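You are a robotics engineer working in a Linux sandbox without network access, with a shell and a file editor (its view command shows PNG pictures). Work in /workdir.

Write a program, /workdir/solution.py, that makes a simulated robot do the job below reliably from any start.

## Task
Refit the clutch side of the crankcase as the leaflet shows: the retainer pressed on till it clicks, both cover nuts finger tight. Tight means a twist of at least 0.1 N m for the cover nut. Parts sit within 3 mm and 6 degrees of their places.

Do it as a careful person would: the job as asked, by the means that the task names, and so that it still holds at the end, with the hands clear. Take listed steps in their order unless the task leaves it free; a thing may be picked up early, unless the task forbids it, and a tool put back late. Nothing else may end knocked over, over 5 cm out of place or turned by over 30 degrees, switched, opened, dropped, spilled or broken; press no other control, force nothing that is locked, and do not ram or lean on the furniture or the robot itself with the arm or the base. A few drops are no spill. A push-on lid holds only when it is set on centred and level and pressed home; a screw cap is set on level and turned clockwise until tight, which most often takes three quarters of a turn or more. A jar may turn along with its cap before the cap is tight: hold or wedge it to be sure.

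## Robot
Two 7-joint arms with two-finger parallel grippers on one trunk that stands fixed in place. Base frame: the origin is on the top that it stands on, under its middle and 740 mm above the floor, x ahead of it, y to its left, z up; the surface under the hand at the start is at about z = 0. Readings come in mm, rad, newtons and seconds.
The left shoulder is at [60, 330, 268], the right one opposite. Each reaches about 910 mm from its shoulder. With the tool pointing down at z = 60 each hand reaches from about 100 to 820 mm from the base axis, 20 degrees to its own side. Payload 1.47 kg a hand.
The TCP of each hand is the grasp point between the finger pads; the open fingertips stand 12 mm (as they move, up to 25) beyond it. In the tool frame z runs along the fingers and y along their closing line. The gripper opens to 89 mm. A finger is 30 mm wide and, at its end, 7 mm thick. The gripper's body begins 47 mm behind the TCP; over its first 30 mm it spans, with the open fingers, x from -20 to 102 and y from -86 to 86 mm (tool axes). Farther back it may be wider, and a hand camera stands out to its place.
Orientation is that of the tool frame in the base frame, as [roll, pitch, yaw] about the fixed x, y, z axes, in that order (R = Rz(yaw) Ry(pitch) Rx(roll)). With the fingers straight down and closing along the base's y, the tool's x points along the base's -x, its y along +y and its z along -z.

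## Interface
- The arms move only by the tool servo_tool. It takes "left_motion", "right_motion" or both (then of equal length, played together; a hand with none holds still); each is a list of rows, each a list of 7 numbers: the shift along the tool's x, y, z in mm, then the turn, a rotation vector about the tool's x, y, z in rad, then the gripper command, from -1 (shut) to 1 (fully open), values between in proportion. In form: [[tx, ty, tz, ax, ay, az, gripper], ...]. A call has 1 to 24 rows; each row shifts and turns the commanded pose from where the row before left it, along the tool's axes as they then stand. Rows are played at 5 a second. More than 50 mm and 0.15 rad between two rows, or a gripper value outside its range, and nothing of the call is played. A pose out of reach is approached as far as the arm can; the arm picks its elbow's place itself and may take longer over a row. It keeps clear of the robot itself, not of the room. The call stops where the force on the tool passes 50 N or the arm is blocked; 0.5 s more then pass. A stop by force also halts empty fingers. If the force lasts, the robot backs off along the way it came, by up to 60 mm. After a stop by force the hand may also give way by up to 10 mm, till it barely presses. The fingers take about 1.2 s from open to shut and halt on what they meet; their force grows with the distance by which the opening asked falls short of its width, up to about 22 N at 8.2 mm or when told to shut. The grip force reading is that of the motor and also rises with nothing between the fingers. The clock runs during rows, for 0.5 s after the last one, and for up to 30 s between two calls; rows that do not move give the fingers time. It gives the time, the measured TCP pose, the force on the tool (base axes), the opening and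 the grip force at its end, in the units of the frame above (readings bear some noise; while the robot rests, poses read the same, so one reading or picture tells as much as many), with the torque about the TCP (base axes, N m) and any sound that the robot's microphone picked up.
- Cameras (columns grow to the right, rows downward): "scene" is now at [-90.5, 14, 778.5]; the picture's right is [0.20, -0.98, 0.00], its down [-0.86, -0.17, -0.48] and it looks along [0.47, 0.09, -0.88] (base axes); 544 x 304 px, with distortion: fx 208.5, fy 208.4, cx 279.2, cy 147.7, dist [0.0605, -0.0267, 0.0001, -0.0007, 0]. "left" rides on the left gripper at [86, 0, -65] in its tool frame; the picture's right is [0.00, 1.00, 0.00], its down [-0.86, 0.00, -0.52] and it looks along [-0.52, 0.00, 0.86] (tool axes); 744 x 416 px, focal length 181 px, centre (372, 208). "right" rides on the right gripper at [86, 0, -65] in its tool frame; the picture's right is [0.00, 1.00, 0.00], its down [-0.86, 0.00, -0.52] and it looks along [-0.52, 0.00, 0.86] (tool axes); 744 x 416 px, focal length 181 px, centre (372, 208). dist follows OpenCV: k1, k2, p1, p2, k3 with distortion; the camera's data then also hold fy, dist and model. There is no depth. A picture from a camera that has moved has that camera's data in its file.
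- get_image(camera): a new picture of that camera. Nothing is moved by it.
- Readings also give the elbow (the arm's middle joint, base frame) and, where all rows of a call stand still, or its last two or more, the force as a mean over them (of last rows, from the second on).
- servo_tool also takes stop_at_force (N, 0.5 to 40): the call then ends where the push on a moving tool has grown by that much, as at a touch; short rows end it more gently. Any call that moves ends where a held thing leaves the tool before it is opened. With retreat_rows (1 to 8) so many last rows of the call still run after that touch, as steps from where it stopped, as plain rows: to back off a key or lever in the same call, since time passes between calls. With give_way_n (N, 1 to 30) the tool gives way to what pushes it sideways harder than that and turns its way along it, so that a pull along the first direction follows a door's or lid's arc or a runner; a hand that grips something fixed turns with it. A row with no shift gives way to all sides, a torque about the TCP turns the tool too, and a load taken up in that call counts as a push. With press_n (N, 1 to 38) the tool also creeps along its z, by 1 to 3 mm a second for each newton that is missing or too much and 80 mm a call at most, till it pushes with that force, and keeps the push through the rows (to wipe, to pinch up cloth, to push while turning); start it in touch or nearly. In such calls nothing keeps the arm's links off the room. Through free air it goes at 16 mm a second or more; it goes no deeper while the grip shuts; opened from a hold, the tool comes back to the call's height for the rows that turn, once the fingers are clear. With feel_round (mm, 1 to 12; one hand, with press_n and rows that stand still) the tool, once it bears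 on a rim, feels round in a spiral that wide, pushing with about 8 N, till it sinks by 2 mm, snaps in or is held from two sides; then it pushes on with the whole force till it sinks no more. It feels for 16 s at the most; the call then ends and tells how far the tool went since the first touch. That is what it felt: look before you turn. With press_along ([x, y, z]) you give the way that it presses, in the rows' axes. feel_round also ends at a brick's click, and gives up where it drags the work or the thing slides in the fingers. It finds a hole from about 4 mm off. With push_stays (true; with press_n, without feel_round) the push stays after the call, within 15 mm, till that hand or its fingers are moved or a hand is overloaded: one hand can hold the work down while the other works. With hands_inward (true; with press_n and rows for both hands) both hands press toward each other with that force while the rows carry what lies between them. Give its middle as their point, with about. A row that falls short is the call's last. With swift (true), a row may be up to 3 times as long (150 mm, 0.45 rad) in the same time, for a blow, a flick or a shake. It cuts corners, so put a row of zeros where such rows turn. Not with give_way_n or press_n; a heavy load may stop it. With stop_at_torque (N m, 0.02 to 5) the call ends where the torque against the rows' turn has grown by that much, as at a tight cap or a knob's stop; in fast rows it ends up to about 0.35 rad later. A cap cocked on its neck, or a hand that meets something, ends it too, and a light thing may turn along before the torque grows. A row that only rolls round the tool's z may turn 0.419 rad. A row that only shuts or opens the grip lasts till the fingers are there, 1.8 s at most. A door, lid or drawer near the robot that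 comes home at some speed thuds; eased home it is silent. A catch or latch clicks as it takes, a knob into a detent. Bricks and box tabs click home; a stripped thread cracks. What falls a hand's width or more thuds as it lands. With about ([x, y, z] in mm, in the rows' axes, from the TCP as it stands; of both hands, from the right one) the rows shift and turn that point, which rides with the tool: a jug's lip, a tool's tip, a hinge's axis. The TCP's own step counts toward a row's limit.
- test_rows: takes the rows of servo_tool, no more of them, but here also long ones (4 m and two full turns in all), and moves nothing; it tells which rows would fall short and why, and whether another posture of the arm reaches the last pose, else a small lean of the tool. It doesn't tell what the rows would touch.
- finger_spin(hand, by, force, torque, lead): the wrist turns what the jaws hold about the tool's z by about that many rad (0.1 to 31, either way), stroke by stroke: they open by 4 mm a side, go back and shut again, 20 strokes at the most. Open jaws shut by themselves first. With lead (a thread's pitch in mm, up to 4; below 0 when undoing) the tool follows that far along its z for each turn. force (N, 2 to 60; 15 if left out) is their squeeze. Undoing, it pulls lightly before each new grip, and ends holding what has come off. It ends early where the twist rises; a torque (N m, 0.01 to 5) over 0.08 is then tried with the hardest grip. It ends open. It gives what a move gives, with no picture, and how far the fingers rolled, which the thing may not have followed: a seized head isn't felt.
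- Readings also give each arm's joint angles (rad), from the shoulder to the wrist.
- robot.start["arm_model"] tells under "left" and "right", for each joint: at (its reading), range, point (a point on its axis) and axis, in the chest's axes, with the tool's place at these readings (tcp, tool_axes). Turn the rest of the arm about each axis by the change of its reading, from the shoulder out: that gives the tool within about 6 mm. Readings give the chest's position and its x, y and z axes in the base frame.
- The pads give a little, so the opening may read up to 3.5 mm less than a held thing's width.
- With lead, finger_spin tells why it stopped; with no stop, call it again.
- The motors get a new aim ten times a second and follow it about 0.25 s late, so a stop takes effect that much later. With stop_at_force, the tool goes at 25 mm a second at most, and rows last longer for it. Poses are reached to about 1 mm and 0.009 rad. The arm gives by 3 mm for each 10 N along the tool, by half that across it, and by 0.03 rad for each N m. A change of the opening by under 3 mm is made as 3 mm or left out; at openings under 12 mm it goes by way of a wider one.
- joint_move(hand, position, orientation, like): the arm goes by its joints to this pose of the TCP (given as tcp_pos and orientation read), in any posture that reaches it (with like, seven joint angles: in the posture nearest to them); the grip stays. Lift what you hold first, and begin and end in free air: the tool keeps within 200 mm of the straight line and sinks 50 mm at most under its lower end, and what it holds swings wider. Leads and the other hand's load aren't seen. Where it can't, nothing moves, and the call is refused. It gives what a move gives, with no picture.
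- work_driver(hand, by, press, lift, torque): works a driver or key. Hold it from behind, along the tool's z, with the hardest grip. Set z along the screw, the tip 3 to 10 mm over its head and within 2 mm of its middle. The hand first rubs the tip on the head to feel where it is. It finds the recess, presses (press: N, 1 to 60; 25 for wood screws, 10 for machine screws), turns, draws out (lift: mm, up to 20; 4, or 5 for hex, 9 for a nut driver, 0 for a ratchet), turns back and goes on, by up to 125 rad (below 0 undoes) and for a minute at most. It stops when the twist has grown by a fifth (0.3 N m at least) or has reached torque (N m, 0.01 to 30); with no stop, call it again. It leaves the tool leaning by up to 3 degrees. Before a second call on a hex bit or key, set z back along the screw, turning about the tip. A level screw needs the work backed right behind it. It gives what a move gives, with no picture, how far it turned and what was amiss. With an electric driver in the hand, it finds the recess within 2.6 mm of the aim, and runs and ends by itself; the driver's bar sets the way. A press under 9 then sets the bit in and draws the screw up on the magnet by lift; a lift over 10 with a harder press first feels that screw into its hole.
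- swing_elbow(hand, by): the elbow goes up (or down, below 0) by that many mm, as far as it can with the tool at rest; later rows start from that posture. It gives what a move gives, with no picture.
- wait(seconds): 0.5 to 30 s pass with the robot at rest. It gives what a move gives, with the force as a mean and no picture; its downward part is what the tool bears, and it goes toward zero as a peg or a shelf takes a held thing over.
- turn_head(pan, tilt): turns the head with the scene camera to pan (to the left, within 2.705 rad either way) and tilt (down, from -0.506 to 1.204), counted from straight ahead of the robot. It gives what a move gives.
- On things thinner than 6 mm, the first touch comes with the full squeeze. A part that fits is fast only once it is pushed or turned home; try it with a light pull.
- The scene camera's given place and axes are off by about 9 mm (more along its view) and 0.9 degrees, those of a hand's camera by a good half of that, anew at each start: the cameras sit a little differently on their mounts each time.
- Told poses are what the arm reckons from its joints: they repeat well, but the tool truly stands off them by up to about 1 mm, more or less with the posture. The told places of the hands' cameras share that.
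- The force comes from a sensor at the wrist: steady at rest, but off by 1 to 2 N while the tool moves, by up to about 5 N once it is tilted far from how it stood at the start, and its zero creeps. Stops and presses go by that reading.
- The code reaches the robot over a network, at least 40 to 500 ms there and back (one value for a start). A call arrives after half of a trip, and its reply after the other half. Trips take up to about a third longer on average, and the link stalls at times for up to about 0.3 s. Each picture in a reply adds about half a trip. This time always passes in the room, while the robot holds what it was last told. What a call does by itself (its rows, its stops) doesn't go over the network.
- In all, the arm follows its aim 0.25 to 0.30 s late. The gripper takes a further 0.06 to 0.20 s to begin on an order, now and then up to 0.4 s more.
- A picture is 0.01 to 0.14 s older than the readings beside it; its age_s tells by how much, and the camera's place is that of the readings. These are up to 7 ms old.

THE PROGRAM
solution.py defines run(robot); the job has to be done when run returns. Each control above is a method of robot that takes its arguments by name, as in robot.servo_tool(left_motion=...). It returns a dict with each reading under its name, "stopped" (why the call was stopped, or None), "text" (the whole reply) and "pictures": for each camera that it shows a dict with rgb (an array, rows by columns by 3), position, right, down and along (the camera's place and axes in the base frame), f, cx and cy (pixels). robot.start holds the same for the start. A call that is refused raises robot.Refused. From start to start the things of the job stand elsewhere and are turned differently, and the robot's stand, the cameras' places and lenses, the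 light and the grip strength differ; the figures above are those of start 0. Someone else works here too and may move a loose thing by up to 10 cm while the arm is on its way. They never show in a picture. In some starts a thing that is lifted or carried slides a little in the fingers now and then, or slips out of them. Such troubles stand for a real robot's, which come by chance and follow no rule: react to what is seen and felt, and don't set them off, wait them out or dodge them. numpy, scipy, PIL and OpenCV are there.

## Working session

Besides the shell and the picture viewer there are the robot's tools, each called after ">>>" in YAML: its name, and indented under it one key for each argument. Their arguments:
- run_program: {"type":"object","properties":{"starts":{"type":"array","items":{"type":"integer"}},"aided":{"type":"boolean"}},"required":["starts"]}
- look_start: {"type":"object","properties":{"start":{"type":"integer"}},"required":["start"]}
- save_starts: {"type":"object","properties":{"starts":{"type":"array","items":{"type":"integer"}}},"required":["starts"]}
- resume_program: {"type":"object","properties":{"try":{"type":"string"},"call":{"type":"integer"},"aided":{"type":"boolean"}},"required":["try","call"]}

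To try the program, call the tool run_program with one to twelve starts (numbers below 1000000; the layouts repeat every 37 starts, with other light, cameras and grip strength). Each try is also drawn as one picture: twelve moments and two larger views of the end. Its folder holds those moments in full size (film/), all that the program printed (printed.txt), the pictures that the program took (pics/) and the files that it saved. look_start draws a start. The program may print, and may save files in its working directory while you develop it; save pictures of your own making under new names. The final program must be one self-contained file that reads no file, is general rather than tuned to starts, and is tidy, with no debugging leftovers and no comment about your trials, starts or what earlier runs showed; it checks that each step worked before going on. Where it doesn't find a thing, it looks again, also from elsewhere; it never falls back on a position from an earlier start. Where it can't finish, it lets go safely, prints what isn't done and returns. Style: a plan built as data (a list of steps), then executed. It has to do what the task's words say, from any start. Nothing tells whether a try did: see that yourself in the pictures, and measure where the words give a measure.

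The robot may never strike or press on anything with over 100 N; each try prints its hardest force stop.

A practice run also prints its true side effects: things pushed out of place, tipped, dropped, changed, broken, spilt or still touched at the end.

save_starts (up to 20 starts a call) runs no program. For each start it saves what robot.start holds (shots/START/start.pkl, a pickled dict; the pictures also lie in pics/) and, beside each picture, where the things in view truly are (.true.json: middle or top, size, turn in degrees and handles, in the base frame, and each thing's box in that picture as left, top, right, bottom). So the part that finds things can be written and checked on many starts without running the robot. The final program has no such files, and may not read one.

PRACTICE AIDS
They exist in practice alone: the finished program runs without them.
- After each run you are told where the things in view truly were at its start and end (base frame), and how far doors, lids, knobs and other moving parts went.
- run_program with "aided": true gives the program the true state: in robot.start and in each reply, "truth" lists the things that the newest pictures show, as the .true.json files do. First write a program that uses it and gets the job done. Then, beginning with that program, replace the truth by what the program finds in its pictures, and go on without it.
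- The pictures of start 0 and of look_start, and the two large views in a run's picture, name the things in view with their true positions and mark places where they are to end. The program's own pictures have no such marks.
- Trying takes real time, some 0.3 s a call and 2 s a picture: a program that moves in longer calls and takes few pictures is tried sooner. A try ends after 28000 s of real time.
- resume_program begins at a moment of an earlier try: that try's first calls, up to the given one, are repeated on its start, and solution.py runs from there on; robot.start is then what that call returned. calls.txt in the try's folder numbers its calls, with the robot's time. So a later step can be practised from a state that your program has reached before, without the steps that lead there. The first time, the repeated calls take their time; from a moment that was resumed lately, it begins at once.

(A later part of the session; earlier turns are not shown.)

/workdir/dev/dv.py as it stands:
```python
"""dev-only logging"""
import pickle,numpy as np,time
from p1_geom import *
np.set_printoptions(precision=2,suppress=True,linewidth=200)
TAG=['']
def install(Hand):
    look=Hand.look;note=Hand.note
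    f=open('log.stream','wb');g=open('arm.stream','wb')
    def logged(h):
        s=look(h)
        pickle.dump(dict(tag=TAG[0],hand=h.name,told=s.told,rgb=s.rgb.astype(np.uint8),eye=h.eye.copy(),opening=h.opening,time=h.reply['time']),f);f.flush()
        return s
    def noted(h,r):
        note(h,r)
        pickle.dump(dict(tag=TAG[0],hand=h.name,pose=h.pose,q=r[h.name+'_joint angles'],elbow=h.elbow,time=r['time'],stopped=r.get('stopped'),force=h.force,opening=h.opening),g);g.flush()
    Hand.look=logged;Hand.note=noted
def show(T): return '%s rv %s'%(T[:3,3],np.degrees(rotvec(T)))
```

```bash
cd /workdir; ls; ls dev runs | head -120; wc -l dev/p*.py solution.py
```

```text
dev
pics
runs
shots
solution.py
start0
tmp
dev:
__pycache__
ba0.py
base.py
data.py
dimfit.py
dv.py
ex.py
fitcase.py
fitparts.py
lg.py
mont.py
p1_geom.py
p2_shapes.py
p3_vision.py
p4_hand.py
p5_room.py
p6_look.py
p7_find.py
t1.py
t_cache.py
t_case.py
t_close.py
t_common.py
t_dims.py
t_elbow.py
t_false.py
t_layout.py
t_map.py
t_merit.py
t_pdims.py
t_survey.py
util.py
v0.py

runs:
002_start1
004_start0
005_start0
006_start0
007_start0
008_start32
009_start32
010_start16
011_start16
012_start16
013_start26
013_start34
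014_start10
014_start19
014_start26
014_start4
014_start5
014_start8
015_start0
015_start1
015_start10
015_start11
015_start12
015_start13
015_start2
015_start26
015_start3
015_start6
015_start7
015_start9
016_start14
016_start15
016_start16
016_start17
016_start18
016_start20
016_start21
016_start22
016_start23
016_start24
017_start25
017_start27
017_start28
017_start29
017_start30
017_start31
017_start32
017_start33
017_start35
017_start36
  168 dev/p1_geom.py
  111 dev/p2_shapes.py
  287 dev/p3_vision.py
  145 dev/p4_hand.py
  112 dev/p5_room.py
   47 dev/p6_look.py
  173 dev/p7_find.py
   57 solution.py
 1100 total
```

```bash
cd /workdir/dev; cat p1_geom.py p2_shapes.py
```

```text
from dataclasses import dataclass
from typing import Callable

import cv2
import numpy as np
from scipy import ndimage, optimize
from scipy.spatial.transform import Rotation

UP = np.array([0.0, 0.0, 1.0])


# ---------------------------------------------------------------- poses (4 x 4, mm)

def frame(at=(0, 0, 0), turn=(0, 0, 0)):
    """The pose with its origin at `at`, turned by a rotation vector or matrix."""
    pose = np.eye(4)
    turn = np.asarray(turn, float)
    pose[:3, :3] = turn if turn.ndim == 2 else cv2.Rodrigues(turn)[0]
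    pose[:3, 3] = at
    return pose


def inverse(pose):
    return frame(-pose[:3, :3].T @ pose[:3, 3], pose[:3, :3].T)


def carry(pose, points):
    return np.asarray(points, float) @ pose[:3, :3].T + pose[:3, 3]


def nudged(pose, step):
    """The pose shifted by step[:3] and turned about its origin by step[3:], in the outer axes."""
    return frame(pose[:3, 3] + step[:3], frame(turn=step[3:6])[:3, :3] @ pose[:3, :3])


def shifted(pose, by):
    return frame(pose[:3, 3] + by, pose[:3, :3])


def rotvec(matrix):
    return Rotation.from_matrix(matrix[:3, :3]).as_rotvec()


def heading(vector):
    return float(np.arctan2(vector[1], vector[0]))


def tilt_of(pose):
    return float(np.arccos(np.clip(pose[2, 2], -1, 1)))


def wrap(angle, period=2 * np.pi):
    return (angle + period / 2) % period - period / 2


def norm(vector):
    return np.linalg.norm(vector, axis=-1)


def polygon(radius, sides, at=(0, 0), phase=0.0):
    angle = phase + np.arange(sides) * 2 * np.pi / sides
    return np.c_[np.cos(angle), np.sin(angle)] * radius + at


def rectangle(x0, x1, y0, y1):
    return np.array([(x1, y0), (x1, y1), (x0, y1), (x0, y0)], float)


def mirrored(half):
    """A counter-clockwise outline from its corners at y > 0, given by falling x."""
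    return np.array(list(half) + [(x, -y) for x, y in reversed(half)], float)


# ---------------------------------------------------------------- shapes

class Shape:
    """The edges that a camera sees of a thing, and the convex solids that hide them."""

    def __init__(self, pitch):
        self.pitch = pitch
        self.edges = np.zeros((0, 7))        # point, tangent, shade
        self.flanks = np.zeros((0, 4))       # point on a round solid's axis, radius
        self.solids = []                     # outline, foot, top
        self._faces = None

    def _add(self, points, tangents, z, dark):
        rows = np.zeros((len(points), 7))
        rows[:, :2], rows[:, 2], rows[:, 3:5], rows[:, 6] = points, z, tangents, dark
        self.edges = np.vstack([self.edges, rows])
        return self

    def line(self, a, b, z, dark=0, gap=0.0):
        a, b = np.asarray(a, float), np.asarray(b, float)
        length = norm(b - a)
        if length <= 2 * gap:
            return self
        count = max(1, round((length - 2 * gap) / self.pitch))
        along = gap + (np.arange(count) + 0.5) / count * (length - 2 * gap)
        return self._add(a + np.outer(along, b - a) / length, (b - a) / length, z, dark)

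    def outline(self, corners, z, dark=0, gap=0.0):
        for a, b in zip(corners, np.roll(corners, -1, axis=0)):
            self.line(a, b, z, dark, gap)
        return self

    def circle(self, radius, z, at=(0, 0), dark=0, count=None, arc=(0, 2 * np.pi)):
        count = count or max(8, round((arc[1] - arc[0]) * radius / self.pitch))
        angle = arc[0] + (np.arange(count) + 0.5) / count * (arc[1] - arc[0])
        out = np.c_[np.cos(angle), np.sin(angle)]
        return self._add(out * radius + at, out[:, ::-1] * (-1, 1), z, dark)

    def post(self, at, foot, top):
        count = round((top - foot) / self.pitch)
        heights = foot + (np.arange(count) + 0.5) / count * (top - foot)
        self.edges = np.vstack([self.edges, [(*at, z, 0, 0, 1, 0) for z in heights]])
        return self

    def block(self, corners, foot, top):
        self.solids.append((np.asarray(corners, float), foot, top))
        return self

    def rod(self, radius, foot, top, at=(0, 0), flanks=True, solid=True):
        count = round((top - foot) / self.pitch) if flanks else 0
        rows = [(*at, foot + (k + 0.5) / count * (top - foot), radius) for k in range(count)]
        self.flanks = np.vstack([self.flanks, np.reshape(rows, (-1, 4))])
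        return self.block(polygon(radius, 16, at), foot, top) if solid else self

    def faces(self):
        """Per solid: the outward normals of its faces, and their distances from the origin."""
        if self._faces is None:
            most = max(len(corners) for corners, _, _ in self.solids) + 2
            self._faces = np.zeros((len(self.solids), most, 4))
            for faces, (corners, foot, top) in zip(self._faces, self.solids):
                side = np.roll(corners, -1, axis=0) - corners
                out = side[:, ::-1] * (1, -1) / norm(side)[:, None]
                faces[:] = (0, 0, 1, top)
                faces[:len(out) + 1] = np.r_[np.c_[out, 0 * out[:, 0], (out * corners).sum(1)], [(0, 0, -1, -foot)]]
        return self._faces[..., :3], self._faces[..., 3]

    def hides(self, points, eye, skin=0.3):
        """Which of the points a solid hides from the eye; all in the shape's frame."""
        out, limit = self.faces()
        heights = out @ points.T
        rate = (out @ eye)[..., None] - heights
        when = (limit[..., None] - skin - heights) / np.where(np.abs(rate) < 1e-9, 1e-9, rate)
        return (np.where(rate <= -1e-9, when, 0).max(1) < np.where(rate > -1e-9, when, 1).min(1)).any(0)

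    def seen_from(self, eye):
        """The edges that show from the eye, with the flanks of the round solids."""
        rows = [self.edges]
        toward = eye[:2] - self.flanks[:, :2]
        across = np.c_[-toward[:, 1], toward[:, 0]] / (norm(toward)[:, None] + 1e-9)
        steep = norm(toward) < 0.2 * np.abs(eye[2] - self.flanks[:, 2])
        for side in (1, -1):
            flank = np.zeros((len(toward), 7))
            flank[:, :3], flank[:, 5] = self.flanks[:, :3], 1
            flank[:, :2] += side * across * self.flanks[:, 3:]
            rows.append(flank[~steep])
        rows = np.vstack(rows)
        return rows[self.shows(rows, eye)]

    def shows(self, rows, eye):
        side_in_view = np.cross(eye - rows[:, :3], rows[:, 3:6])[:, 2] > 0
        return ~self.hides(rows[:, :3], eye) & ~(side_in_view & (np.abs(rows[:, 6]) == 2))

    def corners(self):
        return np.vstack([np.c_[corners, np.full(len(corners), z)]
                          for corners, foot, top in self.solids for z in (foot, top)])
from p1_geom import *
#---
# Shades of an edge: the outline's inside is DARK or LIGHT against its outside. Twice that
# marks an edge that shows only against the background, not against its own side face.
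DARK, LIGHT = 1, -1
STUDS = (70.0, 110.0)
BASE_PLATE = mirrored([(180, 70), (-90, 70)])
DECK = mirrored([(145, 36), (36.5, 55.7), (-43, 55.7), (-65.8, 30.8)])
PAD = mirrored([(137.9, 23.6), (48.4, 30.5)])
LEDGE = mirrored([(-49.9, 28.9), (-64.2, 28.9)])
BOLTS = [(x, y) for x in (-78, 168) for y in (-58, 58)]
COVER_OUTLINE = np.array([(135, -20.1), (135, 20.1), (25.2, 44.2), (-63.1, 50.2),
                          (-63.1, -23.9), (-37.1, -48), (15, -48)])
SIDE_PLATE = mirrored([(44.9, 20), (-43, 28)])
PAGE, PAGE_LEAN = rectangle(-210, 210, 0, 297), np.radians(60)


def crankcase():
    """Origin on the bench under the crankshaft, x toward the studs."""
    shape = Shape(3.5)
    shape.block(BASE_PLATE, 1, 7).outline(BASE_PLATE, 7, 2 * DARK, 2).outline(BASE_PLATE, 1, DARK, 2)
    shape.block(DECK, 7, 50.7).outline(DECK, 50.7, 2 * LIGHT, 10)
    shape.block(PAD, 51, 69.3).outline(PAD, 69.3, gap=6)
    shape.block(LEDGE, 51, 70.8).outline(LEDGE, 70.8, gap=2)
    shape.outline(rectangle(57.2, 94.9, 12.1, 15.3), 70.1, DARK, 0.5)
    for at in BOLTS:
        shape.circle(8.1, 9.2, at, LIGHT, 14)
    for at in ((-45, -42), (-45, 44), (42, -44), (42, 45)):
        shape.circle(3.3, 54.8, at, DARK, 12)
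    for start in np.arange(3) * 2 * np.pi / 3:
        shape.circle(26.8, 63.2, dark=DARK, count=14, arc=(start + 0.25, start + 1.84))
        shape.circle(16.7, 63.6, dark=DARK, count=7, arc=(start + 0.4, start + 1.7))
    shape.rod(26.7, 51, 63.2, flanks=False).rod(5.9, 66, 79).rod(3.8, 79, 84.2, flanks=False)
    for x in STUDS:
        shape.rod(3.6, 72, 84, (x, 0)).rod(3.9, 87, 102.5, (x, 0))
    return shape


def crankcase_bulk():
    """All of the crankcase that a finger could meet."""
    shape = Shape(1).block(BASE_PLATE, 0, 8).block((DECK - (40, 0)) * (1.01, 1.04) + (40, 0), 8, 52)
    shape.block(PAD, 52, 70).block(LEDGE, 52, 72).block(rectangle(79, 104, -61, -40), 15, 43)
    for at in BOLTS:
        shape.rod(8, 8, 14, at, False)
    for x in STUDS:
        shape.rod(4, 70, 103, (x, 0), False)
    return shape.rod(27, 52, 63, flanks=False).rod(12, 52, 66, flanks=False).rod(6, 66, 85, flanks=False)


def leaflet_bulk():
    """Origin under the middle of the page's lower edge, y toward the back."""
    shape = Shape(1)
    for front in np.arange(0, 150, 6.0):
        shape.block(rectangle(-211, 211, front - 2, 195), 0, min(8 + (front + 6) * np.tan(PAGE_LEAN), 266))
    return shape


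def needle_bearing():
    shape = Shape(1.4).rod(7.6, 0, 13.9)
    return shape.circle(7.85, 13.8, dark=LIGHT).circle(6.1, 13.8, dark=DARK).circle(7.8, 0).circle(5.95, 0)


def clutch_drum():
    shape = Shape(2.0).rod(29.9, 0, 13.8).circle(28.9, 13.8).circle(29.9, 0, dark=DARK)
    shape.rod(10.3, 13.8, 25, flanks=False).circle(8.2, 25, dark=DARK, count=30)
    for angle in np.arange(6) * np.pi / 3:
        spline = carry(frame(turn=UP * angle), [(10.9, -0.8, 0), (12.7, -0.8, 0), (12.7, 0.8, 0), (10.9, 0.8, 0)])
        shape.circle(10.4, 25, dark=LIGHT, count=4, arc=(angle + 0.25, angle + 0.8))
        for a, b in zip(spline[:-1, :2], spline[1:, :2]):
            shape.line(a, b, 25, LIGHT)
    return shape


def rim_sprocket():
    shape = Shape(1.6).rod(18, 0, 8.8, solid=False).circle(18, 8.3, dark=2 * DARK).circle(18, 1, dark=DARK)
    for angle in np.arange(6) * np.pi / 3:
        turn = frame(turn=UP * angle)[:2, :2].T
        bore = np.array([(13.5, -2.4), (13.5, 2.4), (11.6, 2), (7.5, 9), (8.8, 10.5)]) @ turn
        shape.block(np.array([(13.5, -2.4), (17.8, -3), (17.8, 3), (13.5, 2.4)]) @ turn, 0, 8.5)
        shape.block(np.array([(11.6, 2), (17.8, 3), (15.6, 9), (11.5, 13.9), (7.5, 9)]) @ turn, 0, 8.5)
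        for a, b in zip(bore, bore[1:]):
            shape.line(b, a, 8.5, 2 * DARK).line(b, a, 0.2, DARK)
    return shape


def retainer():
    shape = Shape(1.6).rod(12.5, 0, 1.2, flanks=False).circle(12.5, 1.2)
    return shape.rod(7.4, 1.2, 9.6).circle(7.1, 9.6).circle(7.5, 1.2)


def side_plate():
    shape = Shape(2.5).block(SIDE_PLATE, 0, 2).outline(SIDE_PLATE, 2, gap=5)
    return shape.circle(4.2, 2, (-20, 0), count=14).circle(4.2, 2, (20, 0), count=14)


def sprocket_cover():
    """Origin under the middle of the boss."""
    shape = Shape(3.5).block(COVER_OUTLINE, 0, 22.5).outline(COVER_OUTLINE, 22.5, gap=5).outline(COVER_OUTLINE, 0, gap=5)
    shape.rod(25.1, 22.5, 33.4, flanks=False).circle(25.1, 33.4).circle(17.8, 34.6, dark=DARK)
    for x in STUDS:
        shape.circle(4.25, 22.5, (x, 0), DARK, 14)
    return shape


def cover_nut():
    head = polygon(7.1, 6, phase=np.pi / 6)
    shape = Shape(1.2).rod(8.3, 0, 1.2, flanks=False).circle(8.3, 1.2, dark=LIGHT)
    for corner in head:
        shape.post(corner, 3, 10)
    shape.block(head, 1.2, 11.8).outline(head, 11.8, LIGHT, 0.6)
    return shape.circle(3.85, 11.8, dark=DARK).circle(3.85, 0).circle(8.3, 0, count=20)
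```

```bash
cd /workdir/dev; cat p3_vision.py
```

```text
from p2_shapes import *
#---
# ---------------------------------------------------------------- pictures

MOUNT = frame((86.1, 0, -64.8), Rotation.from_euler("xyz", (-0.5436, 0, np.pi / 2)).as_matrix())


def tip_reach(opening):
    """How far the fingertips stand beyond the TCP at this opening."""
    return float(np.sqrt(55.0 ** 2 - (opening / 2 - 8.5) ** 2) - 29.6)


def gripper_shape(opening):
    """Fingers, links and body in the tool's frame, as far as the camera sees them."""
    shape, tip, half = Shape(1), tip_reach(opening), opening / 2
    for side in (1, -1):
        for wide, outer, back, front in ((15, 7, 17, 0), (15, 12, 38, 17), (16, 20, 50, 38), (16, 36, 80, 50)):
            y = sorted((side * (half - 0.5), side * (half + outer)))
            shape.block([(wide, y[0]), (wide, y[1]), (-wide, y[1]), (-wide, y[0])], tip - back, tip - front + 0.5)
    return shape.block(mirrored([(20, 60), (-20, 60)]), -150, -44)


class Shot:
    """A hand camera's picture. `hand.eye` corrects the camera's told place on its mount."""

    def __init__(self, hand, picture, opening):
        self.hand, self.focal = hand, picture["f"]
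        self.centre = np.array([picture["cx"], picture["cy"]]) - 0.5
        axes = np.array([picture["right"], picture["down"], picture["along"]]).T
        self.told = frame(picture["position"], Rotation.from_matrix(axes).as_matrix())
        self.tool = self.told @ inverse(MOUNT)
        self.rgb = np.asarray(picture["rgb"], np.float32)
        self.size = np.array(self.rgb.shape[1::-1])
        self.gripper = gripper_shape(opening)
        self.screens = []                    # shapes, with their poses, that may be in the way
        self._fields = {}

    @property
    def camera(self):
        return self.told @ self.hand.eye

    def pixels(self, points, camera=None):
        local = carry(inverse(self.camera if camera is None else camera), points)
        return local[..., :2] / np.maximum(local[..., 2:], 1.0) * self.focal + self.centre

    def tints(self, points):
        """Green against red, green against blue and brightness, as logarithms, less `hand.grey`."""
        pixels = self.pixels(points)
        light = np.log(sample(self.rgb, pixels.reshape(len(pixels), -1, 2)).reshape(points.shape) + 12)
        return light @ np.array([(-1, 0, 1 / 3), (1, 1, 1 / 3), (0, -1, 1 / 3)], np.float32) - self.hand.grey

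    def open_to(self, points):
        """Which points are in the picture with nothing in front of them."""
        pixels, eye = self.pixels(points), self.camera[:3, 3]
        free = ((pixels > 3) & (pixels < self.size - 4)).all(-1)
        for shape, pose in [(self.gripper, self.tool)] + self.screens:
            into = inverse(pose)
            free[free] = ~shape.hides(carry(into, points[free]), carry(into, eye))
        return free

    def edges(self, shape, pose):
        """The edges in view: points in the shape's frame, inward normals in the picture, shades."""
        rows = shape.seen_from(carry(inverse(pose), self.camera[:3, 3]))
        rows = rows[self.open_to(carry(pose, rows[:, :3]))]
        along = self.pixels(carry(pose, rows[:, :3] + 0.1 * rows[:, 3:6])) - self.pixels(carry(pose, rows[:, :3]))
        along /= norm(along)[:, None] + 1e-9
        from_above = (self.camera[:3, 3] - carry(pose, rows[:, :3])) @ pose[:3, 2] > 0
        return rows[:, :3], along[:, ::-1] * (1, -1), np.sign(rows[:, 6]) * from_above

    def field(self, blur):
        """Per pixel: the direction of the edge there (as a double angle) and the way to the light."""
        if blur not in self._fields:
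            smooth = cv2.GaussianBlur(np.sqrt(self.rgb + 8) * 20, (0, 0), 0.6 + 0.2 * blur)
            gx, gy = cv2.Sobel(smooth, -1, 1, 0) / 8, cv2.Sobel(smooth, -1, 0, 1) / 8
            xx, yy, xy = (gx * gx).mean(2), (gy * gy).mean(2), (gx * gy).mean(2)
            power = xx + yy + 16
            field = np.dstack([(xx - yy) / power, 2 * xy / power, gx.mean(2) / power ** 0.5, gy.mean(2) / power ** 0.5])
            self._fields[blur] = cv2.GaussianBlur(field, (0, 0), blur) if blur else field
        return self._fields[blur]

    def nearest_edges(self, pixels, normals, shades, span):
        """Offset along each normal to the best edge within `span` pixels, and its strength."""
        steps = np.arange(-span - 1.5, span + 1.6, 0.5)
        line = pixels[:, None] + steps[:, None] * normals[:, None]
        aside = (normals[:, ::-1] * (-0.7, 0.7))[:, None]
        profile = sum(sample(self.rgb, line + k * aside, cv2.INTER_CUBIC) for k in (-1, 0, 1)) / 3
        slope, steps = profile[:, 2:] - profile[:, :-2], steps[1:-1]
        size = np.sqrt((slope ** 2).mean(2))
        wrong = shades[:, None] * slope.mean(2) > 0.5 * size
        peaks = (size[:, 1:-1] >= size[:, 2:]) & (size[:, 1:-1] > size[:, :-2]) & ~wrong[:, 1:-1]
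        merit = peaks * size[:, 1:-1] * np.exp(-(steps[1:-1] / span) ** 2)
        best, row = merit.argmax(1) + 1, np.arange(len(pixels))
        before, peak, after = (size[row, best + k] for k in (-1, 0, 1))
        offset = steps[best] + 0.25 * (before - after) / np.minimum(before - 2 * peak + after, -1e-6)
        return np.clip(offset, -span - 1, span + 1), np.clip((peak - 3) / 14, 0, 1) * (merit.max(1) > 0)


def sample(image, pixels, how=cv2.INTER_LINEAR):
    return cv2.remap(image, np.asarray(pixels, np.float32), None, how)


def agreement(shape, pose, shots, shifts=((0, 0, 0),), blur=0):
    """For each shift of the pose, how well the shape's edges agree with the pictures (up to 1)."""
    total, count = np.zeros(len(shifts)), 0.1 * len(shape.edges)
    for shot in shots:
        points, normals, shades = shot.edges(shape, pose)
        if len(points):
            into = inverse(shot.camera)
            x, y, z = (np.float32(carry(into @ pose, points).T[:, None])
                       + np.float32(into[:3, :3] @ np.transpose(shifts))[..., None])
            scale, (cx, cy) = np.float32(shot.focal) / np.maximum(z, 1), np.float32(shot.centre)
            field = cv2.remap(shot.field(blur), x * scale + cx, y * scale + cy, cv2.INTER_LINEAR)
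            (nx, ny), lined = normals.T, np.where(shades != 0, 0.6, 1)
            expected = np.c_[lined * (nx * nx - ny * ny), lined * 2 * nx * ny, -0.4 * shades[:, None] * normals]
            total += field.reshape(len(shifts), -1) @ np.float32(expected.ravel())
            count += len(points)
    return total / count


def square_of_shifts(half, step):
    ticks = np.arange(-round(half / step), round(half / step) + 1) * step
    return np.array([(x, y, 0.0) for x in ticks for y in ticks])


def best_match(shape, poses, shots, shifts, blur, keep=1):
    """The poses that agree best with the pictures, each at its best shift."""
    found = []
    for pose in poses:
        scores = agreement(shape, pose, shots, shifts, blur)
        found.append((scores.max(), shifted(pose, shifts[scores.argmax()])))
    return sorted(found, key=lambda match: -match[0])[:keep]


def adjust(shape, shots, place, spread, spans):
    """Least squares on the edges. place(x) gives the shape's pose and the cameras' poses for
    the unknowns x, which are expected to be zero to within `spread`."""
    spread = np.asarray(spread, float)
    free, x = np.flatnonzero(spread), np.zeros(len(spread))
    for span in spans:
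        pose, cameras = place(x)
        targets = []
        for k, shot in enumerate(shots):
            points, normals, shades = shot.edges(shape, pose)
            if len(points):
                pixels = shot.pixels(carry(pose, points), cameras[k])
                offset, weight = shot.nearest_edges(pixels, normals, shades, span)
                targets.append((k, points, normals, (pixels * normals).sum(1) + offset, weight))
        if not targets:
            break

        def misses(x):
            pose, cameras = place(x)
            return np.concatenate([(shots[k].pixels(carry(pose, points), cameras[k]) * normals).sum(1) - aim
                                   for k, points, normals, aim, _ in targets])

        strength, miss = np.concatenate([target[4] for target in targets]), misses(x)
        slopes = np.array([misses(x + 0.01 * spread * (np.arange(len(x)) == k)) - miss for k in free]).T / 0.01
        step = np.zeros(len(free))
        for _ in range(3):
            weight = strength / (1 + ((miss + slopes @ step) / (0.3 * span)) ** 2)
            step = -np.linalg.solve(slopes.T @ (slopes * weight[:, None]) + np.eye(len(free)),
                                    slopes.T @ (weight * miss) + x[free] / spread[free])
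        x[free] += step * spread[free]
    return x


def refine(shape, pose, shots, spread, spans=(2.5, 2, 1.5, 1.5)):
    """The pose fitted to the pictures; `spread` bounds its shifts and turns in base axes."""
    cameras = [shot.camera for shot in shots]
    return nudged(pose, adjust(shape, shots, lambda x: (nudged(pose, x), cameras), spread, spans))


# ---------------------------------------------------------------- the crankcase

CASE = crankcase()


def top_view(shot, xs, ys, z):
    """The picture laid on the level z, and where it shows that level."""
    points = np.dstack(np.meshgrid(xs, ys, indexing="ij") + (np.full((len(xs), len(ys)), z),))
    pixels = shot.pixels(points)
    return sample(shot.rgb, pixels), ((pixels > 2) & (pixels < shot.size - 3)).all(-1)


def find_crankcase(shot):
    """Score and pose of the best match, tried at each dark disc on grey."""
    xs, ys = np.arange(-100, 900, 3.0), np.arange(-900, 900, 3.0)
    view, seen = top_view(shot, xs, ys, 58.0)
    light = np.log(view.mean(2) + 10)
    grey = np.clip(1 - 3 * np.ptp(view, axis=2) / (view.max(2) + 10), 0, 1) * seen
    radius = 3 * np.hypot(*np.mgrid[-14:15, -14:15])
    disc, ring = ((a < radius) & (radius < b) for a, b in ((8, 24), (33, 43)))

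    def mean(image, where):
        return cv2.filter2D(image, -1, where / where.sum())

    merit = (mean(light, ring) - mean(light, disc)) * mean(grey, ring) * mean(grey, disc)
    peaks = np.argwhere(merit == ndimage.maximum_filter(merit, 15))
    found = []
    for i, j in peaks[np.argsort(-merit[tuple(peaks.T)])[:5]]:
        poses = [frame((xs[i], ys[j], 0), UP * yaw) for yaw in np.radians(np.arange(0, 360, 4))]
        pose = best_match(CASE, poses, [shot], square_of_shifts(9, 3), 1.5)[0][1]
        pose = refine(CASE, pose, [shot], (10, 10, 5, 0, 0, 0.1), (3, 2, 1.5))
        found.append((agreement(CASE, pose, [shot])[0], pose))
    return max(found, key=lambda match: match[0])


def match_crankcase(shot, near):
    """The crankcase as this one picture has it, looked for around where it is expected."""
    poses = [nudged(near, np.r_[0, 0, z, 0, 0, turn]) for z in (-8, 0, 8) for turn in (-0.025, 0, 0.025)]
    pose = best_match(CASE, poses, [shot], square_of_shifts(27, 1.8), 1.0)[0][1]
    return refine(CASE, pose, [shot], (10, 10, 8, 0.02, 0.02, 0.03), (4, 3, 2, 1.5))


def calibrate(hand, near, shots):
    """Fits the camera's place on its mount along with the crankcase, which stands on the bench."""
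    near, corners = frame((*near[:2, 3], 0), UP * heading(near[:, 0])), CASE.corners()
    seen = [shot.pixels(carry(match_crankcase(shot, near), corners)) for shot in shots]
    bounds = np.r_[20, 20, 0, 0, 0, 0.05, np.repeat((6, 0.012), 3)]

    def misses(x):
        case, eye = nudged(near, x * bounds), frame(*(x * bounds)[6:].reshape(2, 3))
        off = [shot.pixels(carry(case, corners), shot.told @ eye) - aim for shot, aim in zip(shots, seen)]
        return np.r_[np.ravel(off) / 2, x]

    rough = optimize.least_squares(misses, np.zeros(12), loss="soft_l1").x * bounds

    def place(x):
        eye = frame(*(rough + x[:12])[6:].reshape(2, 3))
        return nudged(near, rough + x[:12]), [nudged(shot.told, slack) @ eye
                                              for shot, slack in zip(shots, x[12:].reshape(-1, 6))]

    hand.eye = frame(*rough[6:].reshape(2, 3))
    slack = np.tile(np.repeat((0.3, 0.001), 3), len(shots))
    fine = rough + adjust(CASE, shots, place, np.r_[bounds, slack], (3, 2, 1.5, 1.5))[:12]
    hand.eye = frame(*fine[6:].reshape(2, 3))
    return nudged(near, fine)


# ---------------------------------------------------------------- the leaflet

PAGE_EDGES = Shape(8).outline(PAGE, 0, LIGHT, 3)
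ON_STAND = frame((0, 0, 4), (PAGE_LEAN, 0, 0))


def find_leaflet(case, shots):
    """Score and pose of the leaflet, which stands behind the crankcase and faces it."""
    poses = [case @ frame((x, y, 0), UP * yaw) @ ON_STAND for x in range(-320, 400, 80)
             for y in (160, 240, 320) for yaw in np.radians(np.arange(-21, 22, 3))]
    shifts = square_of_shifts(40, 8) @ case[:3, :3].T
    found = []
    for _, pose in best_match(PAGE_EDGES, poses, shots, shifts, 2.5, 4):
        pose = refine(PAGE_EDGES, pose, shots, (10, 10, 1, 0, 0, 0.05), (6, 4, 2))
        found.append((agreement(PAGE_EDGES, pose, shots, blur=1.0)[0], pose @ inverse(ON_STAND)))
    return max(found, key=lambda match: match[0])


# ---------------------------------------------------------------- the bench

def tint_at(points, shots):
    """The median tint of the points, or None where too few of them are in view."""
    seen = [shot.tints(points)[shot.open_to(points)] for shot in shots]
    return np.median(np.vstack(seen), 0) if sum(map(len, seen)) > 0.2 * len(points) else None


def bench_tint(case, shots):
    return tint_at(carry(case, square_of_shifts(220, 11) * (1.6, 0.9, 0) + (50, -40, 0)), shots)


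def grey_tint(case, shots):
    """The tint of the crankcase's grey deck, with the brightness of the bench."""
    deck = carry(case, [(x, y, 50) for x in range(-30, 31, 10) for y in (-42, -36, 36, 42)])
    return np.r_[tint_at(deck, shots)[:2], bench_tint(case, shots)[2]]


def find_wall(case, shots):
    """A pose on the wall behind the crankcase, where the green of the bench ends."""
    ys = np.arange(200, 900, 5.0)
    points = carry(case, np.dstack(np.meshgrid(np.arange(-600, 800, 5.0), ys, [0.0])))
    green = np.zeros(points.shape[:2], bool)
    for shot in shots:
        tint = bench_tint(case, [shot])
        if tint is not None:
            alike = norm(shot.tints(points)[..., :2] - tint[:2]) < 0.09
            green |= ndimage.binary_opening(alike, np.ones((5, 9)))
    ends = green.sum(1) < 9
    return case @ frame((0, ys[ends.argmax() if ends.any() else -1], 0))
```

```bash
cd /workdir/dev; cat p4_hand.py p5_room.py p6_look.py
```

```text
from p3_vision import *
#---
# ---------------------------------------------------------------- the hands

FULL_OPENING = 89.0
WRIST_BACK, WRIST_ASIDE = 247.0, 76.0        # from the TCP to the wrist's middle
WRIST_NEAR, WRIST_FAR = 152.0, 643.0         # from the shoulder to the wrist's middle
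UPPER_ARM, FOREARM, ELBOW_BULK = 297.0, 351.0, 120.0
MOST_TURN = 2.75                             # of the camera, from the arm's outer side


class Mishap(Exception):
    """Something did not go as meant; the step starts afresh."""


def pointing_down(at, yaw, lean=0.0):
    """A tool pose with the camera on the side `yaw`; a lean above 0 lifts the camera."""
    return frame(at, UP * yaw) @ frame(turn=(0, -lean, 0)) @ np.diag((1.0, -1.0, -1.0, 1.0))


class Hand:
    def __init__(self, robot, name):
        self.robot, self.name = robot, name
        start = robot.start
        chest = frame(start["chest position"], np.transpose(start["chest axes"]))
        self.shoulder = carry(chest, start["arm_model"][name]["point"][1])
        self.eye, self.grey, self.offset = np.eye(4), np.zeros(3), np.zeros(3)
        self.asked, self.load = FULL_OPENING, None
        self.wall = None                     # a pose on the wall, with y pointing into it
        self.note(start)

    def note(self, reply):
        def reading(what):
            return np.array(reply[f"{self.name}_{what}"], float)

        turn = Rotation.from_euler("xyz", reading("orientation")).as_matrix()
        self.pose = frame(reading("tcp_pos") + self.offset, turn)
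        self.opening, self.force = float(reading("gripper_width")), reading("wrist_force")
        self.elbow, self.reply = reading("elbow"), reply

    def look(self):
        """A new picture; the camera's place also tells the tool's pose most exactly."""
        shot = Shot(self, self.robot.get_image(camera=self.name)["pictures"][self.name], self.opening)
        self.offset += shot.tool[:3, 3] - self.pose[:3, 3]
        self.pose = shot.tool
        return shot

    def to_arm(self, poses):
        """Poses as the arm sees them: radius, bearing and height from the shoulder's axis,
        the camera's turn from the outer side, and the tool's lean outward and sideways."""
        out = poses[..., :3, 3] - self.shoulder
        bearing = np.arctan2(out[..., 1], out[..., 0])
        x, z = poses[..., :3, 0], poses[..., :3, 2]
        level = x[..., :2] + z[..., :2] * x[..., 2:] / (1 - z[..., 2:])
        turn = wrap(np.arctan2(level[..., 1], level[..., 0]) - bearing)
        lean, way = np.arccos(np.clip(-z[..., 2], -1, 1)), np.arctan2(z[..., 1], z[..., 0]) - bearing
        return np.stack([norm(out[..., :2]), bearing, poses[..., 2, 3], turn,
                         lean * np.cos(way), lean * np.sin(way)], -1)

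    def from_arm(self, state):
        radius, bearing, z, turn, outward, sideways = state
        local = frame((radius, 0, z), (sideways, -outward, 0)) @ pointing_down((0, 0, 0), turn)
        return frame((*self.shoulder[:2], 0), UP * bearing) @ local

    def wrist(self, poses):
        along = poses[..., :3, 2]
        on_axis = poses[..., :3, 3] - WRIST_BACK * along
        inward = (self.shoulder - poses[..., :3, 3]) * (1, 1, 0)
        aside = inward + (along - UP) * (inward * along).sum(-1, keepdims=True) / (along[..., 2:] - 1)
        return on_axis + WRIST_ASIDE * aside / norm(aside)[..., None]

    def elbow_room(self, poses):
        """How far the elbow stays from the wall while it stands upright."""
        if self.wall is None:
            return np.full(len(poses), np.inf)
        out = self.wrist(poses) - self.shoulder
        span, level = norm(out), norm(out[:, :2])
        angle = np.arccos(np.clip((UPPER_ARM ** 2 + span ** 2 - FOREARM ** 2) / (2 * UPPER_ARM * span), -1, 1))
        elbow = self.shoulder + out * (UPPER_ARM * np.cos(angle + np.arctan2(out[:, 2], level)) / level)[:, None]
        return -carry(inverse(self.wall), elbow)[:, 1] - ELBOW_BULK

    def strain(self, poses):
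        """About 0 for poses that the arm takes with ease, infinite for those out of reach."""
        span, turn = norm(self.wrist(poses) - self.shoulder), np.abs(self.to_arm(poses)[..., 3])
        cost = np.maximum(190 - span, 0) / 60 + np.maximum(span - 610, 0) / 50 + 0.5 * (turn / MOST_TURN) ** 2
        fits = (span > WRIST_NEAR) & (span < WRIST_FAR) & (turn < MOST_TURN) & (self.elbow_room(poses) > 15)
        return np.where(fits, cost, np.inf)

    def swing(self, start, end, tucked=False, step=30.0):
        """Poses from one to the other round the shoulder, so the wrist never winds up."""
        states = [self.to_arm(start), self.to_arm(end)]
        if tucked:
            states[1:1] = [np.array([180, state[1], max(state[2], 220), state[3], 0, 0]) for state in states]
        poses = [start]
        for a, b in zip(states, states[1:]):
            change = np.abs(b - a)
            length = norm(np.array([change[0], change[1] * max(a[0], b[0]), change[2]]))
            turn = abs(b[1] + b[3] - a[1] - a[3]) + norm(change[4:]) + change[1] * max(norm(a[4:]), norm(b[4:]))
            count = int(max(length / step, turn / 0.135)) + 1
            poses += [self.from_arm(a + (b - a) * (k + 1) / count) for k in range(count)]
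        return np.array(poses)

    def rows(self, poses):
        poses = [self.pose] + list(poses)
        steps = [inverse(a) @ b for a, b in zip(poses, poses[1:])]
        grip = float(np.clip(2 * self.asked / FULL_OPENING - 1, -1, 1))
        return [[*map(float, step[:3, 3]), *map(float, rotvec(step)), grip] for step in steps]

    def can_follow(self, poses):
        if poses is None or self.elbow_room(np.array(poses)).min() < 0:
            return False
        picked = np.unique(np.linspace(0, len(poses) - 1, 23).round().astype(int))
        try:
            reply = self.robot.test_rows(**{self.name + "_motion": self.rows([poses[k] for k in picked])})
        except self.robot.Refused:
            return False
        return "every row is in reach" in reply["text"]

    def play(self, poses, rest=1, **options):
        """Runs through the poses and rests for some rows. Tells whether it got to the end."""
        poses = list(poses) or [self.pose]
        rows = self.rows(poses + poses[-1:] * rest)
        for first in range(0, len(rows), 24):
            self.note(self.robot.servo_tool(**{self.name + "_motion": rows[first:first + 24]}, **options))
            if self.load and self.opening < self.load.width - 5:
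                raise Mishap(f"the {self.load.part.name} left the fingers")
            if self.reply["stopped"] or "out of reach" in self.reply["text"]:
                return False
        return True

    def move(self, end, step=30.0, rest=1, **options):
        return self.play(straight(self.pose, end, step), rest, **options)

    def rise(self, by, **options):
        return self.move(shifted(self.pose, UP * by), **options)

    def set_opening(self, opening):
        self.asked = min(opening, FULL_OPENING)
        self.play([])


def straight(start, end, step=30.0):
    shift, turn = end[:3, 3] - start[:3, 3], rotvec(end[:3, :3] @ start[:3, :3].T)
    count = int(max(norm(shift) / step, norm(turn) / 0.135)) + 1
    return [nudged(start, np.r_[shift, turn] * (k + 1) / count) for k in range(count)]
from p4_hand import *
#---
# ---------------------------------------------------------------- keeping clear

CELL, CORNER, CELLS = 2.0, np.array([-400.0, -1200.0]), (800, 1200)
MARGINS = (2, 5, 10, 15, 22)                 # by which obstacles are widened, level by level
LOWEST_FLIGHT, TOO_TALL = 42.0, 400.0


def finger_points(opening):
    profile = ((0, 0), (3.5, 0), (7, 0), (7, 8), (12, 17), (12, 28), (20, 38), (0, 10), (0, 22))
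    return np.array([(x, side * (opening / 2 + out), tip_reach(opening) - back)
                     for x in np.linspace(-15, 15, 9) for side in (1, -1) for out, back in profile])


def body_points(opening):
    half, tip = opening / 2, tip_reach(opening)
    links = [(x, side * (half + out), tip - back) for x in (-16, 0, 16) for side in (1, -1)
             for out, back in ((12, 46), (26, 54), (36, 62))]
    body = [(x, y, z) for xs, z in (((-20, 0, 20), -46), ((-38, 38), -76), ((-38, 38), -125))
            for x in xs for y in np.linspace(-54, 54, 7)]
    camera = [(x, y, z) for x, z in ((44, -47), (64, -47), (84, -47), (102, -47), (106, -70), (106, -95))
              for y in (-26, -9, 9, 26)]
    wrist = [(x, y, z) for x, y in polygon(48, 8) for z in (-170, -215, -260)]
    return np.array(links + body + camera + wrist)


def carry_all(poses, points):
    return points @ poses[:, :3, :3].transpose(0, 2, 1) + poses[:, None, :3, 3]


class Room:
    """What stands where on the bench, kept as maps of height."""

    def __init__(self):
        self.things, self._maps = {}, None

    def put(self, name, shape, pose):
        self.things[name], self._maps = (shape, pose), None

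    def remove(self, name):
        if self.things.pop(name, None):
            self._maps = None

    def maps(self):
        if self._maps is None:
            solids = [carry(pose, [(*corner, z) for corner in corners for z in (foot, top)])
                      for shape, pose in self.things.values() for corners, foot, top in shape.solids]
            heights = np.zeros(CELLS, np.float32)
            for points in sorted(solids, key=lambda points: points[:, 2].max()):
                hull = cv2.convexHull(np.round((points[:, 1::-1] - CORNER[::-1]) / CELL * 16).astype(np.int32))
                cv2.fillConvexPoly(heights, hull, float(points[:, 2].max()), shift=4)
            self._maps = [cv2.dilate(heights, disc(margin / CELL)) for margin in MARGINS] + [heights]
        return self._maps

    def height(self, points, level=-1):
        cell = np.clip(np.rint((points[..., :2] - CORNER) / CELL).astype(int), 0, np.subtract(CELLS, 1))
        return self.maps()[level][cell[..., 0], cell[..., 1]]

    def gap(self, points, level):
        return (points[..., 2] - self.height(points, level)).min(-1)

    def headroom(self, hand, poses, opening, level=0):
        """How far the hand could sink from each pose before it, or its arm, meets something."""
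        wide = min(level + 2, len(MARGINS) - 1)
        wrist = hand.wrist(poses)[:, None]
        centres = wrist + np.linspace(0, 0.6, 5)[:, None] * (hand.shoulder - wrist)
        ball = np.r_[np.c_[polygon(45, 8), np.full(8, -25)], [(0, 0, -50)]]
        arm = (centres[:, :, None] + ball).reshape(len(poses), -1, 3)
        bulk = np.concatenate([carry_all(poses, body_points(opening)), arm], 1)
        return np.minimum(self.gap(carry_all(poses, finger_points(opening)), level), self.gap(bulk, wide) - 5)

    def lift_for(self, hand, poses, opening):
        """How much higher each pose has to be to be passed through at speed."""
        points = finger_points(opening)
        gap = self.headroom(hand, poses, opening, 3)
        if hand.load:
            outline = hand.load.points()
            gap = np.minimum(gap, self.gap(carry_all(poses, outline), 4))
            points = np.vstack([points, outline])
        return np.maximum(np.maximum(14 - gap, LOWEST_FLIGHT - carry_all(poses, points)[..., 2].min(1)), 0)

    def route(self, hand, end, opening=None):
        """Poses that lead up, across and down to `end`, no higher than need be."""
        openings = {hand.opening, hand.opening if opening is None else opening}
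        for tucked in (False, True):
            poses = hand.swing(hand.pose, end, tucked)
            lift = np.max([self.lift_for(hand, poses, each) for each in openings], 0)
            if lift.max() < TOO_TALL:
                break
        else:
            return None
        way = np.r_[0, np.cumsum(norm(np.diff(poses[:, :2, 3], axis=0)) + 8)]
        poses[:, 2, 3] = (poses[:, 2, 3] + lift - 0.6 * np.maximum(np.abs(way - way[:, None]) - 20, 0)).max(1)
        corners = [hand.pose, *poses, end]
        return [pose for a, b in zip(corners, corners[1:]) if np.abs(a - b).max() > 1e-6
                for pose in straight(a, b, 40.0 if abs(a[2, 3] - b[2, 3]) < 30 else 30.0)] or [end]

    def travel(self, hand, end, opening=None, rest=1):
        """Goes to a pose in free air; the fingers take the new opening on the way."""
        route = self.route(hand, end, opening)
        if opening is not None:
            hand.asked = min(opening, FULL_OPENING)
        if route is None:
            raise Mishap("no way leads there")
        if not hand.play(route, rest):
            raise Mishap(hand.reply["stopped"] or "a pose was out of reach")


def disc(radius):
    ticks = np.arange(-int(radius), int(radius) + 1)
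    return (np.hypot(ticks, ticks[:, None]) <= radius + 0.3).astype(np.uint8)
from p5_room import *
#---
# ---------------------------------------------------------------- where to look from

def camera_at(place, yaw, lean):
    tool = pointing_down((0, 0, 0), yaw, lean)
    return shifted(tool, place - (tool @ MOUNT)[:3, 3])


def look_from(hand, room, poses, costs):
    """A picture from the cheapest of the poses to which the arm can follow the route."""
    opening = None if hand.load else FULL_OPENING
    for k in np.argsort(costs)[:12]:
        if np.isfinite(costs[k]) and hand.can_follow(room.route(hand, poses[k], opening)):
            room.travel(hand, poses[k], opening, rest=2)
            return hand.look()
    return None


def overview(hand, room, spot, height):
    """A picture from high over a spot, or from as near to that as the arm comes."""
    out = (spot - hand.shoulder) * (1, 1, 0)
    choices = np.array([(by, lean) for by in np.arange(-240, 321, 40) for lean in (0.3, 0, -0.25)])
    poses = np.array([camera_at(spot + by * out / norm(out) + UP * height, heading(out), lean) for by, lean in choices])
    poses[:, 2, 3] += room.lift_for(hand, poses, FULL_OPENING)
    return look_from(hand, room, poses, np.abs(choices[:, 0]) / 120 - choices[:, 1] + 2 * hand.strain(poses))


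def close_up(hand, room, target, earlier=(), height=115.0):
    """A near picture of a point, from another side than the earlier ones."""
    bearing = heading(target - hand.shoulder)
    poses = np.array([camera_at(target + (back * np.cos(yaw), back * np.sin(yaw), height), yaw, lean)
                      for yaw in bearing + np.radians(np.arange(-140, 141, 20))
                      for lean in (0, 0.3, 0.6, -0.3) for back in (-50, -15, 30, 75, 120, 170)])
    opening = hand.opening if hand.load else FULL_OPENING
    poses[:, 2, 3] += room.lift_for(hand, poses, opening)
    cameras = poses @ MOUNT
    rays = target - cameras[:, :3, 3]
    below = np.arctan2((rays * cameras[:, :3, 1]).sum(1), (rays * cameras[:, :3, 2]).sum(1))
    sight = target - np.linspace(0.1, 1, 40)[:, None] * rays[:, None]
    cost = (norm(rays) / 60 + hand.strain(poses) + 3 * (room.gap(sight, 1) < 0)
            + norm(poses[:, :3, 3] - hand.pose[:3, 3]) / 900 + norm(poses[:, :3, 0] - hand.pose[:3, 0]) / 8)
    cost[(below < -0.62) | (below > (0.0 if hand.load else 0.45))] = np.inf
    for shot in earlier:
        seen = target - shot.camera[:3, 3]
        cost += 7 * np.maximum(0.7 - norm(rays / norm(rays)[:, None] - seen / norm(seen)), 0)
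    return look_from(hand, room, poses, cost)
```

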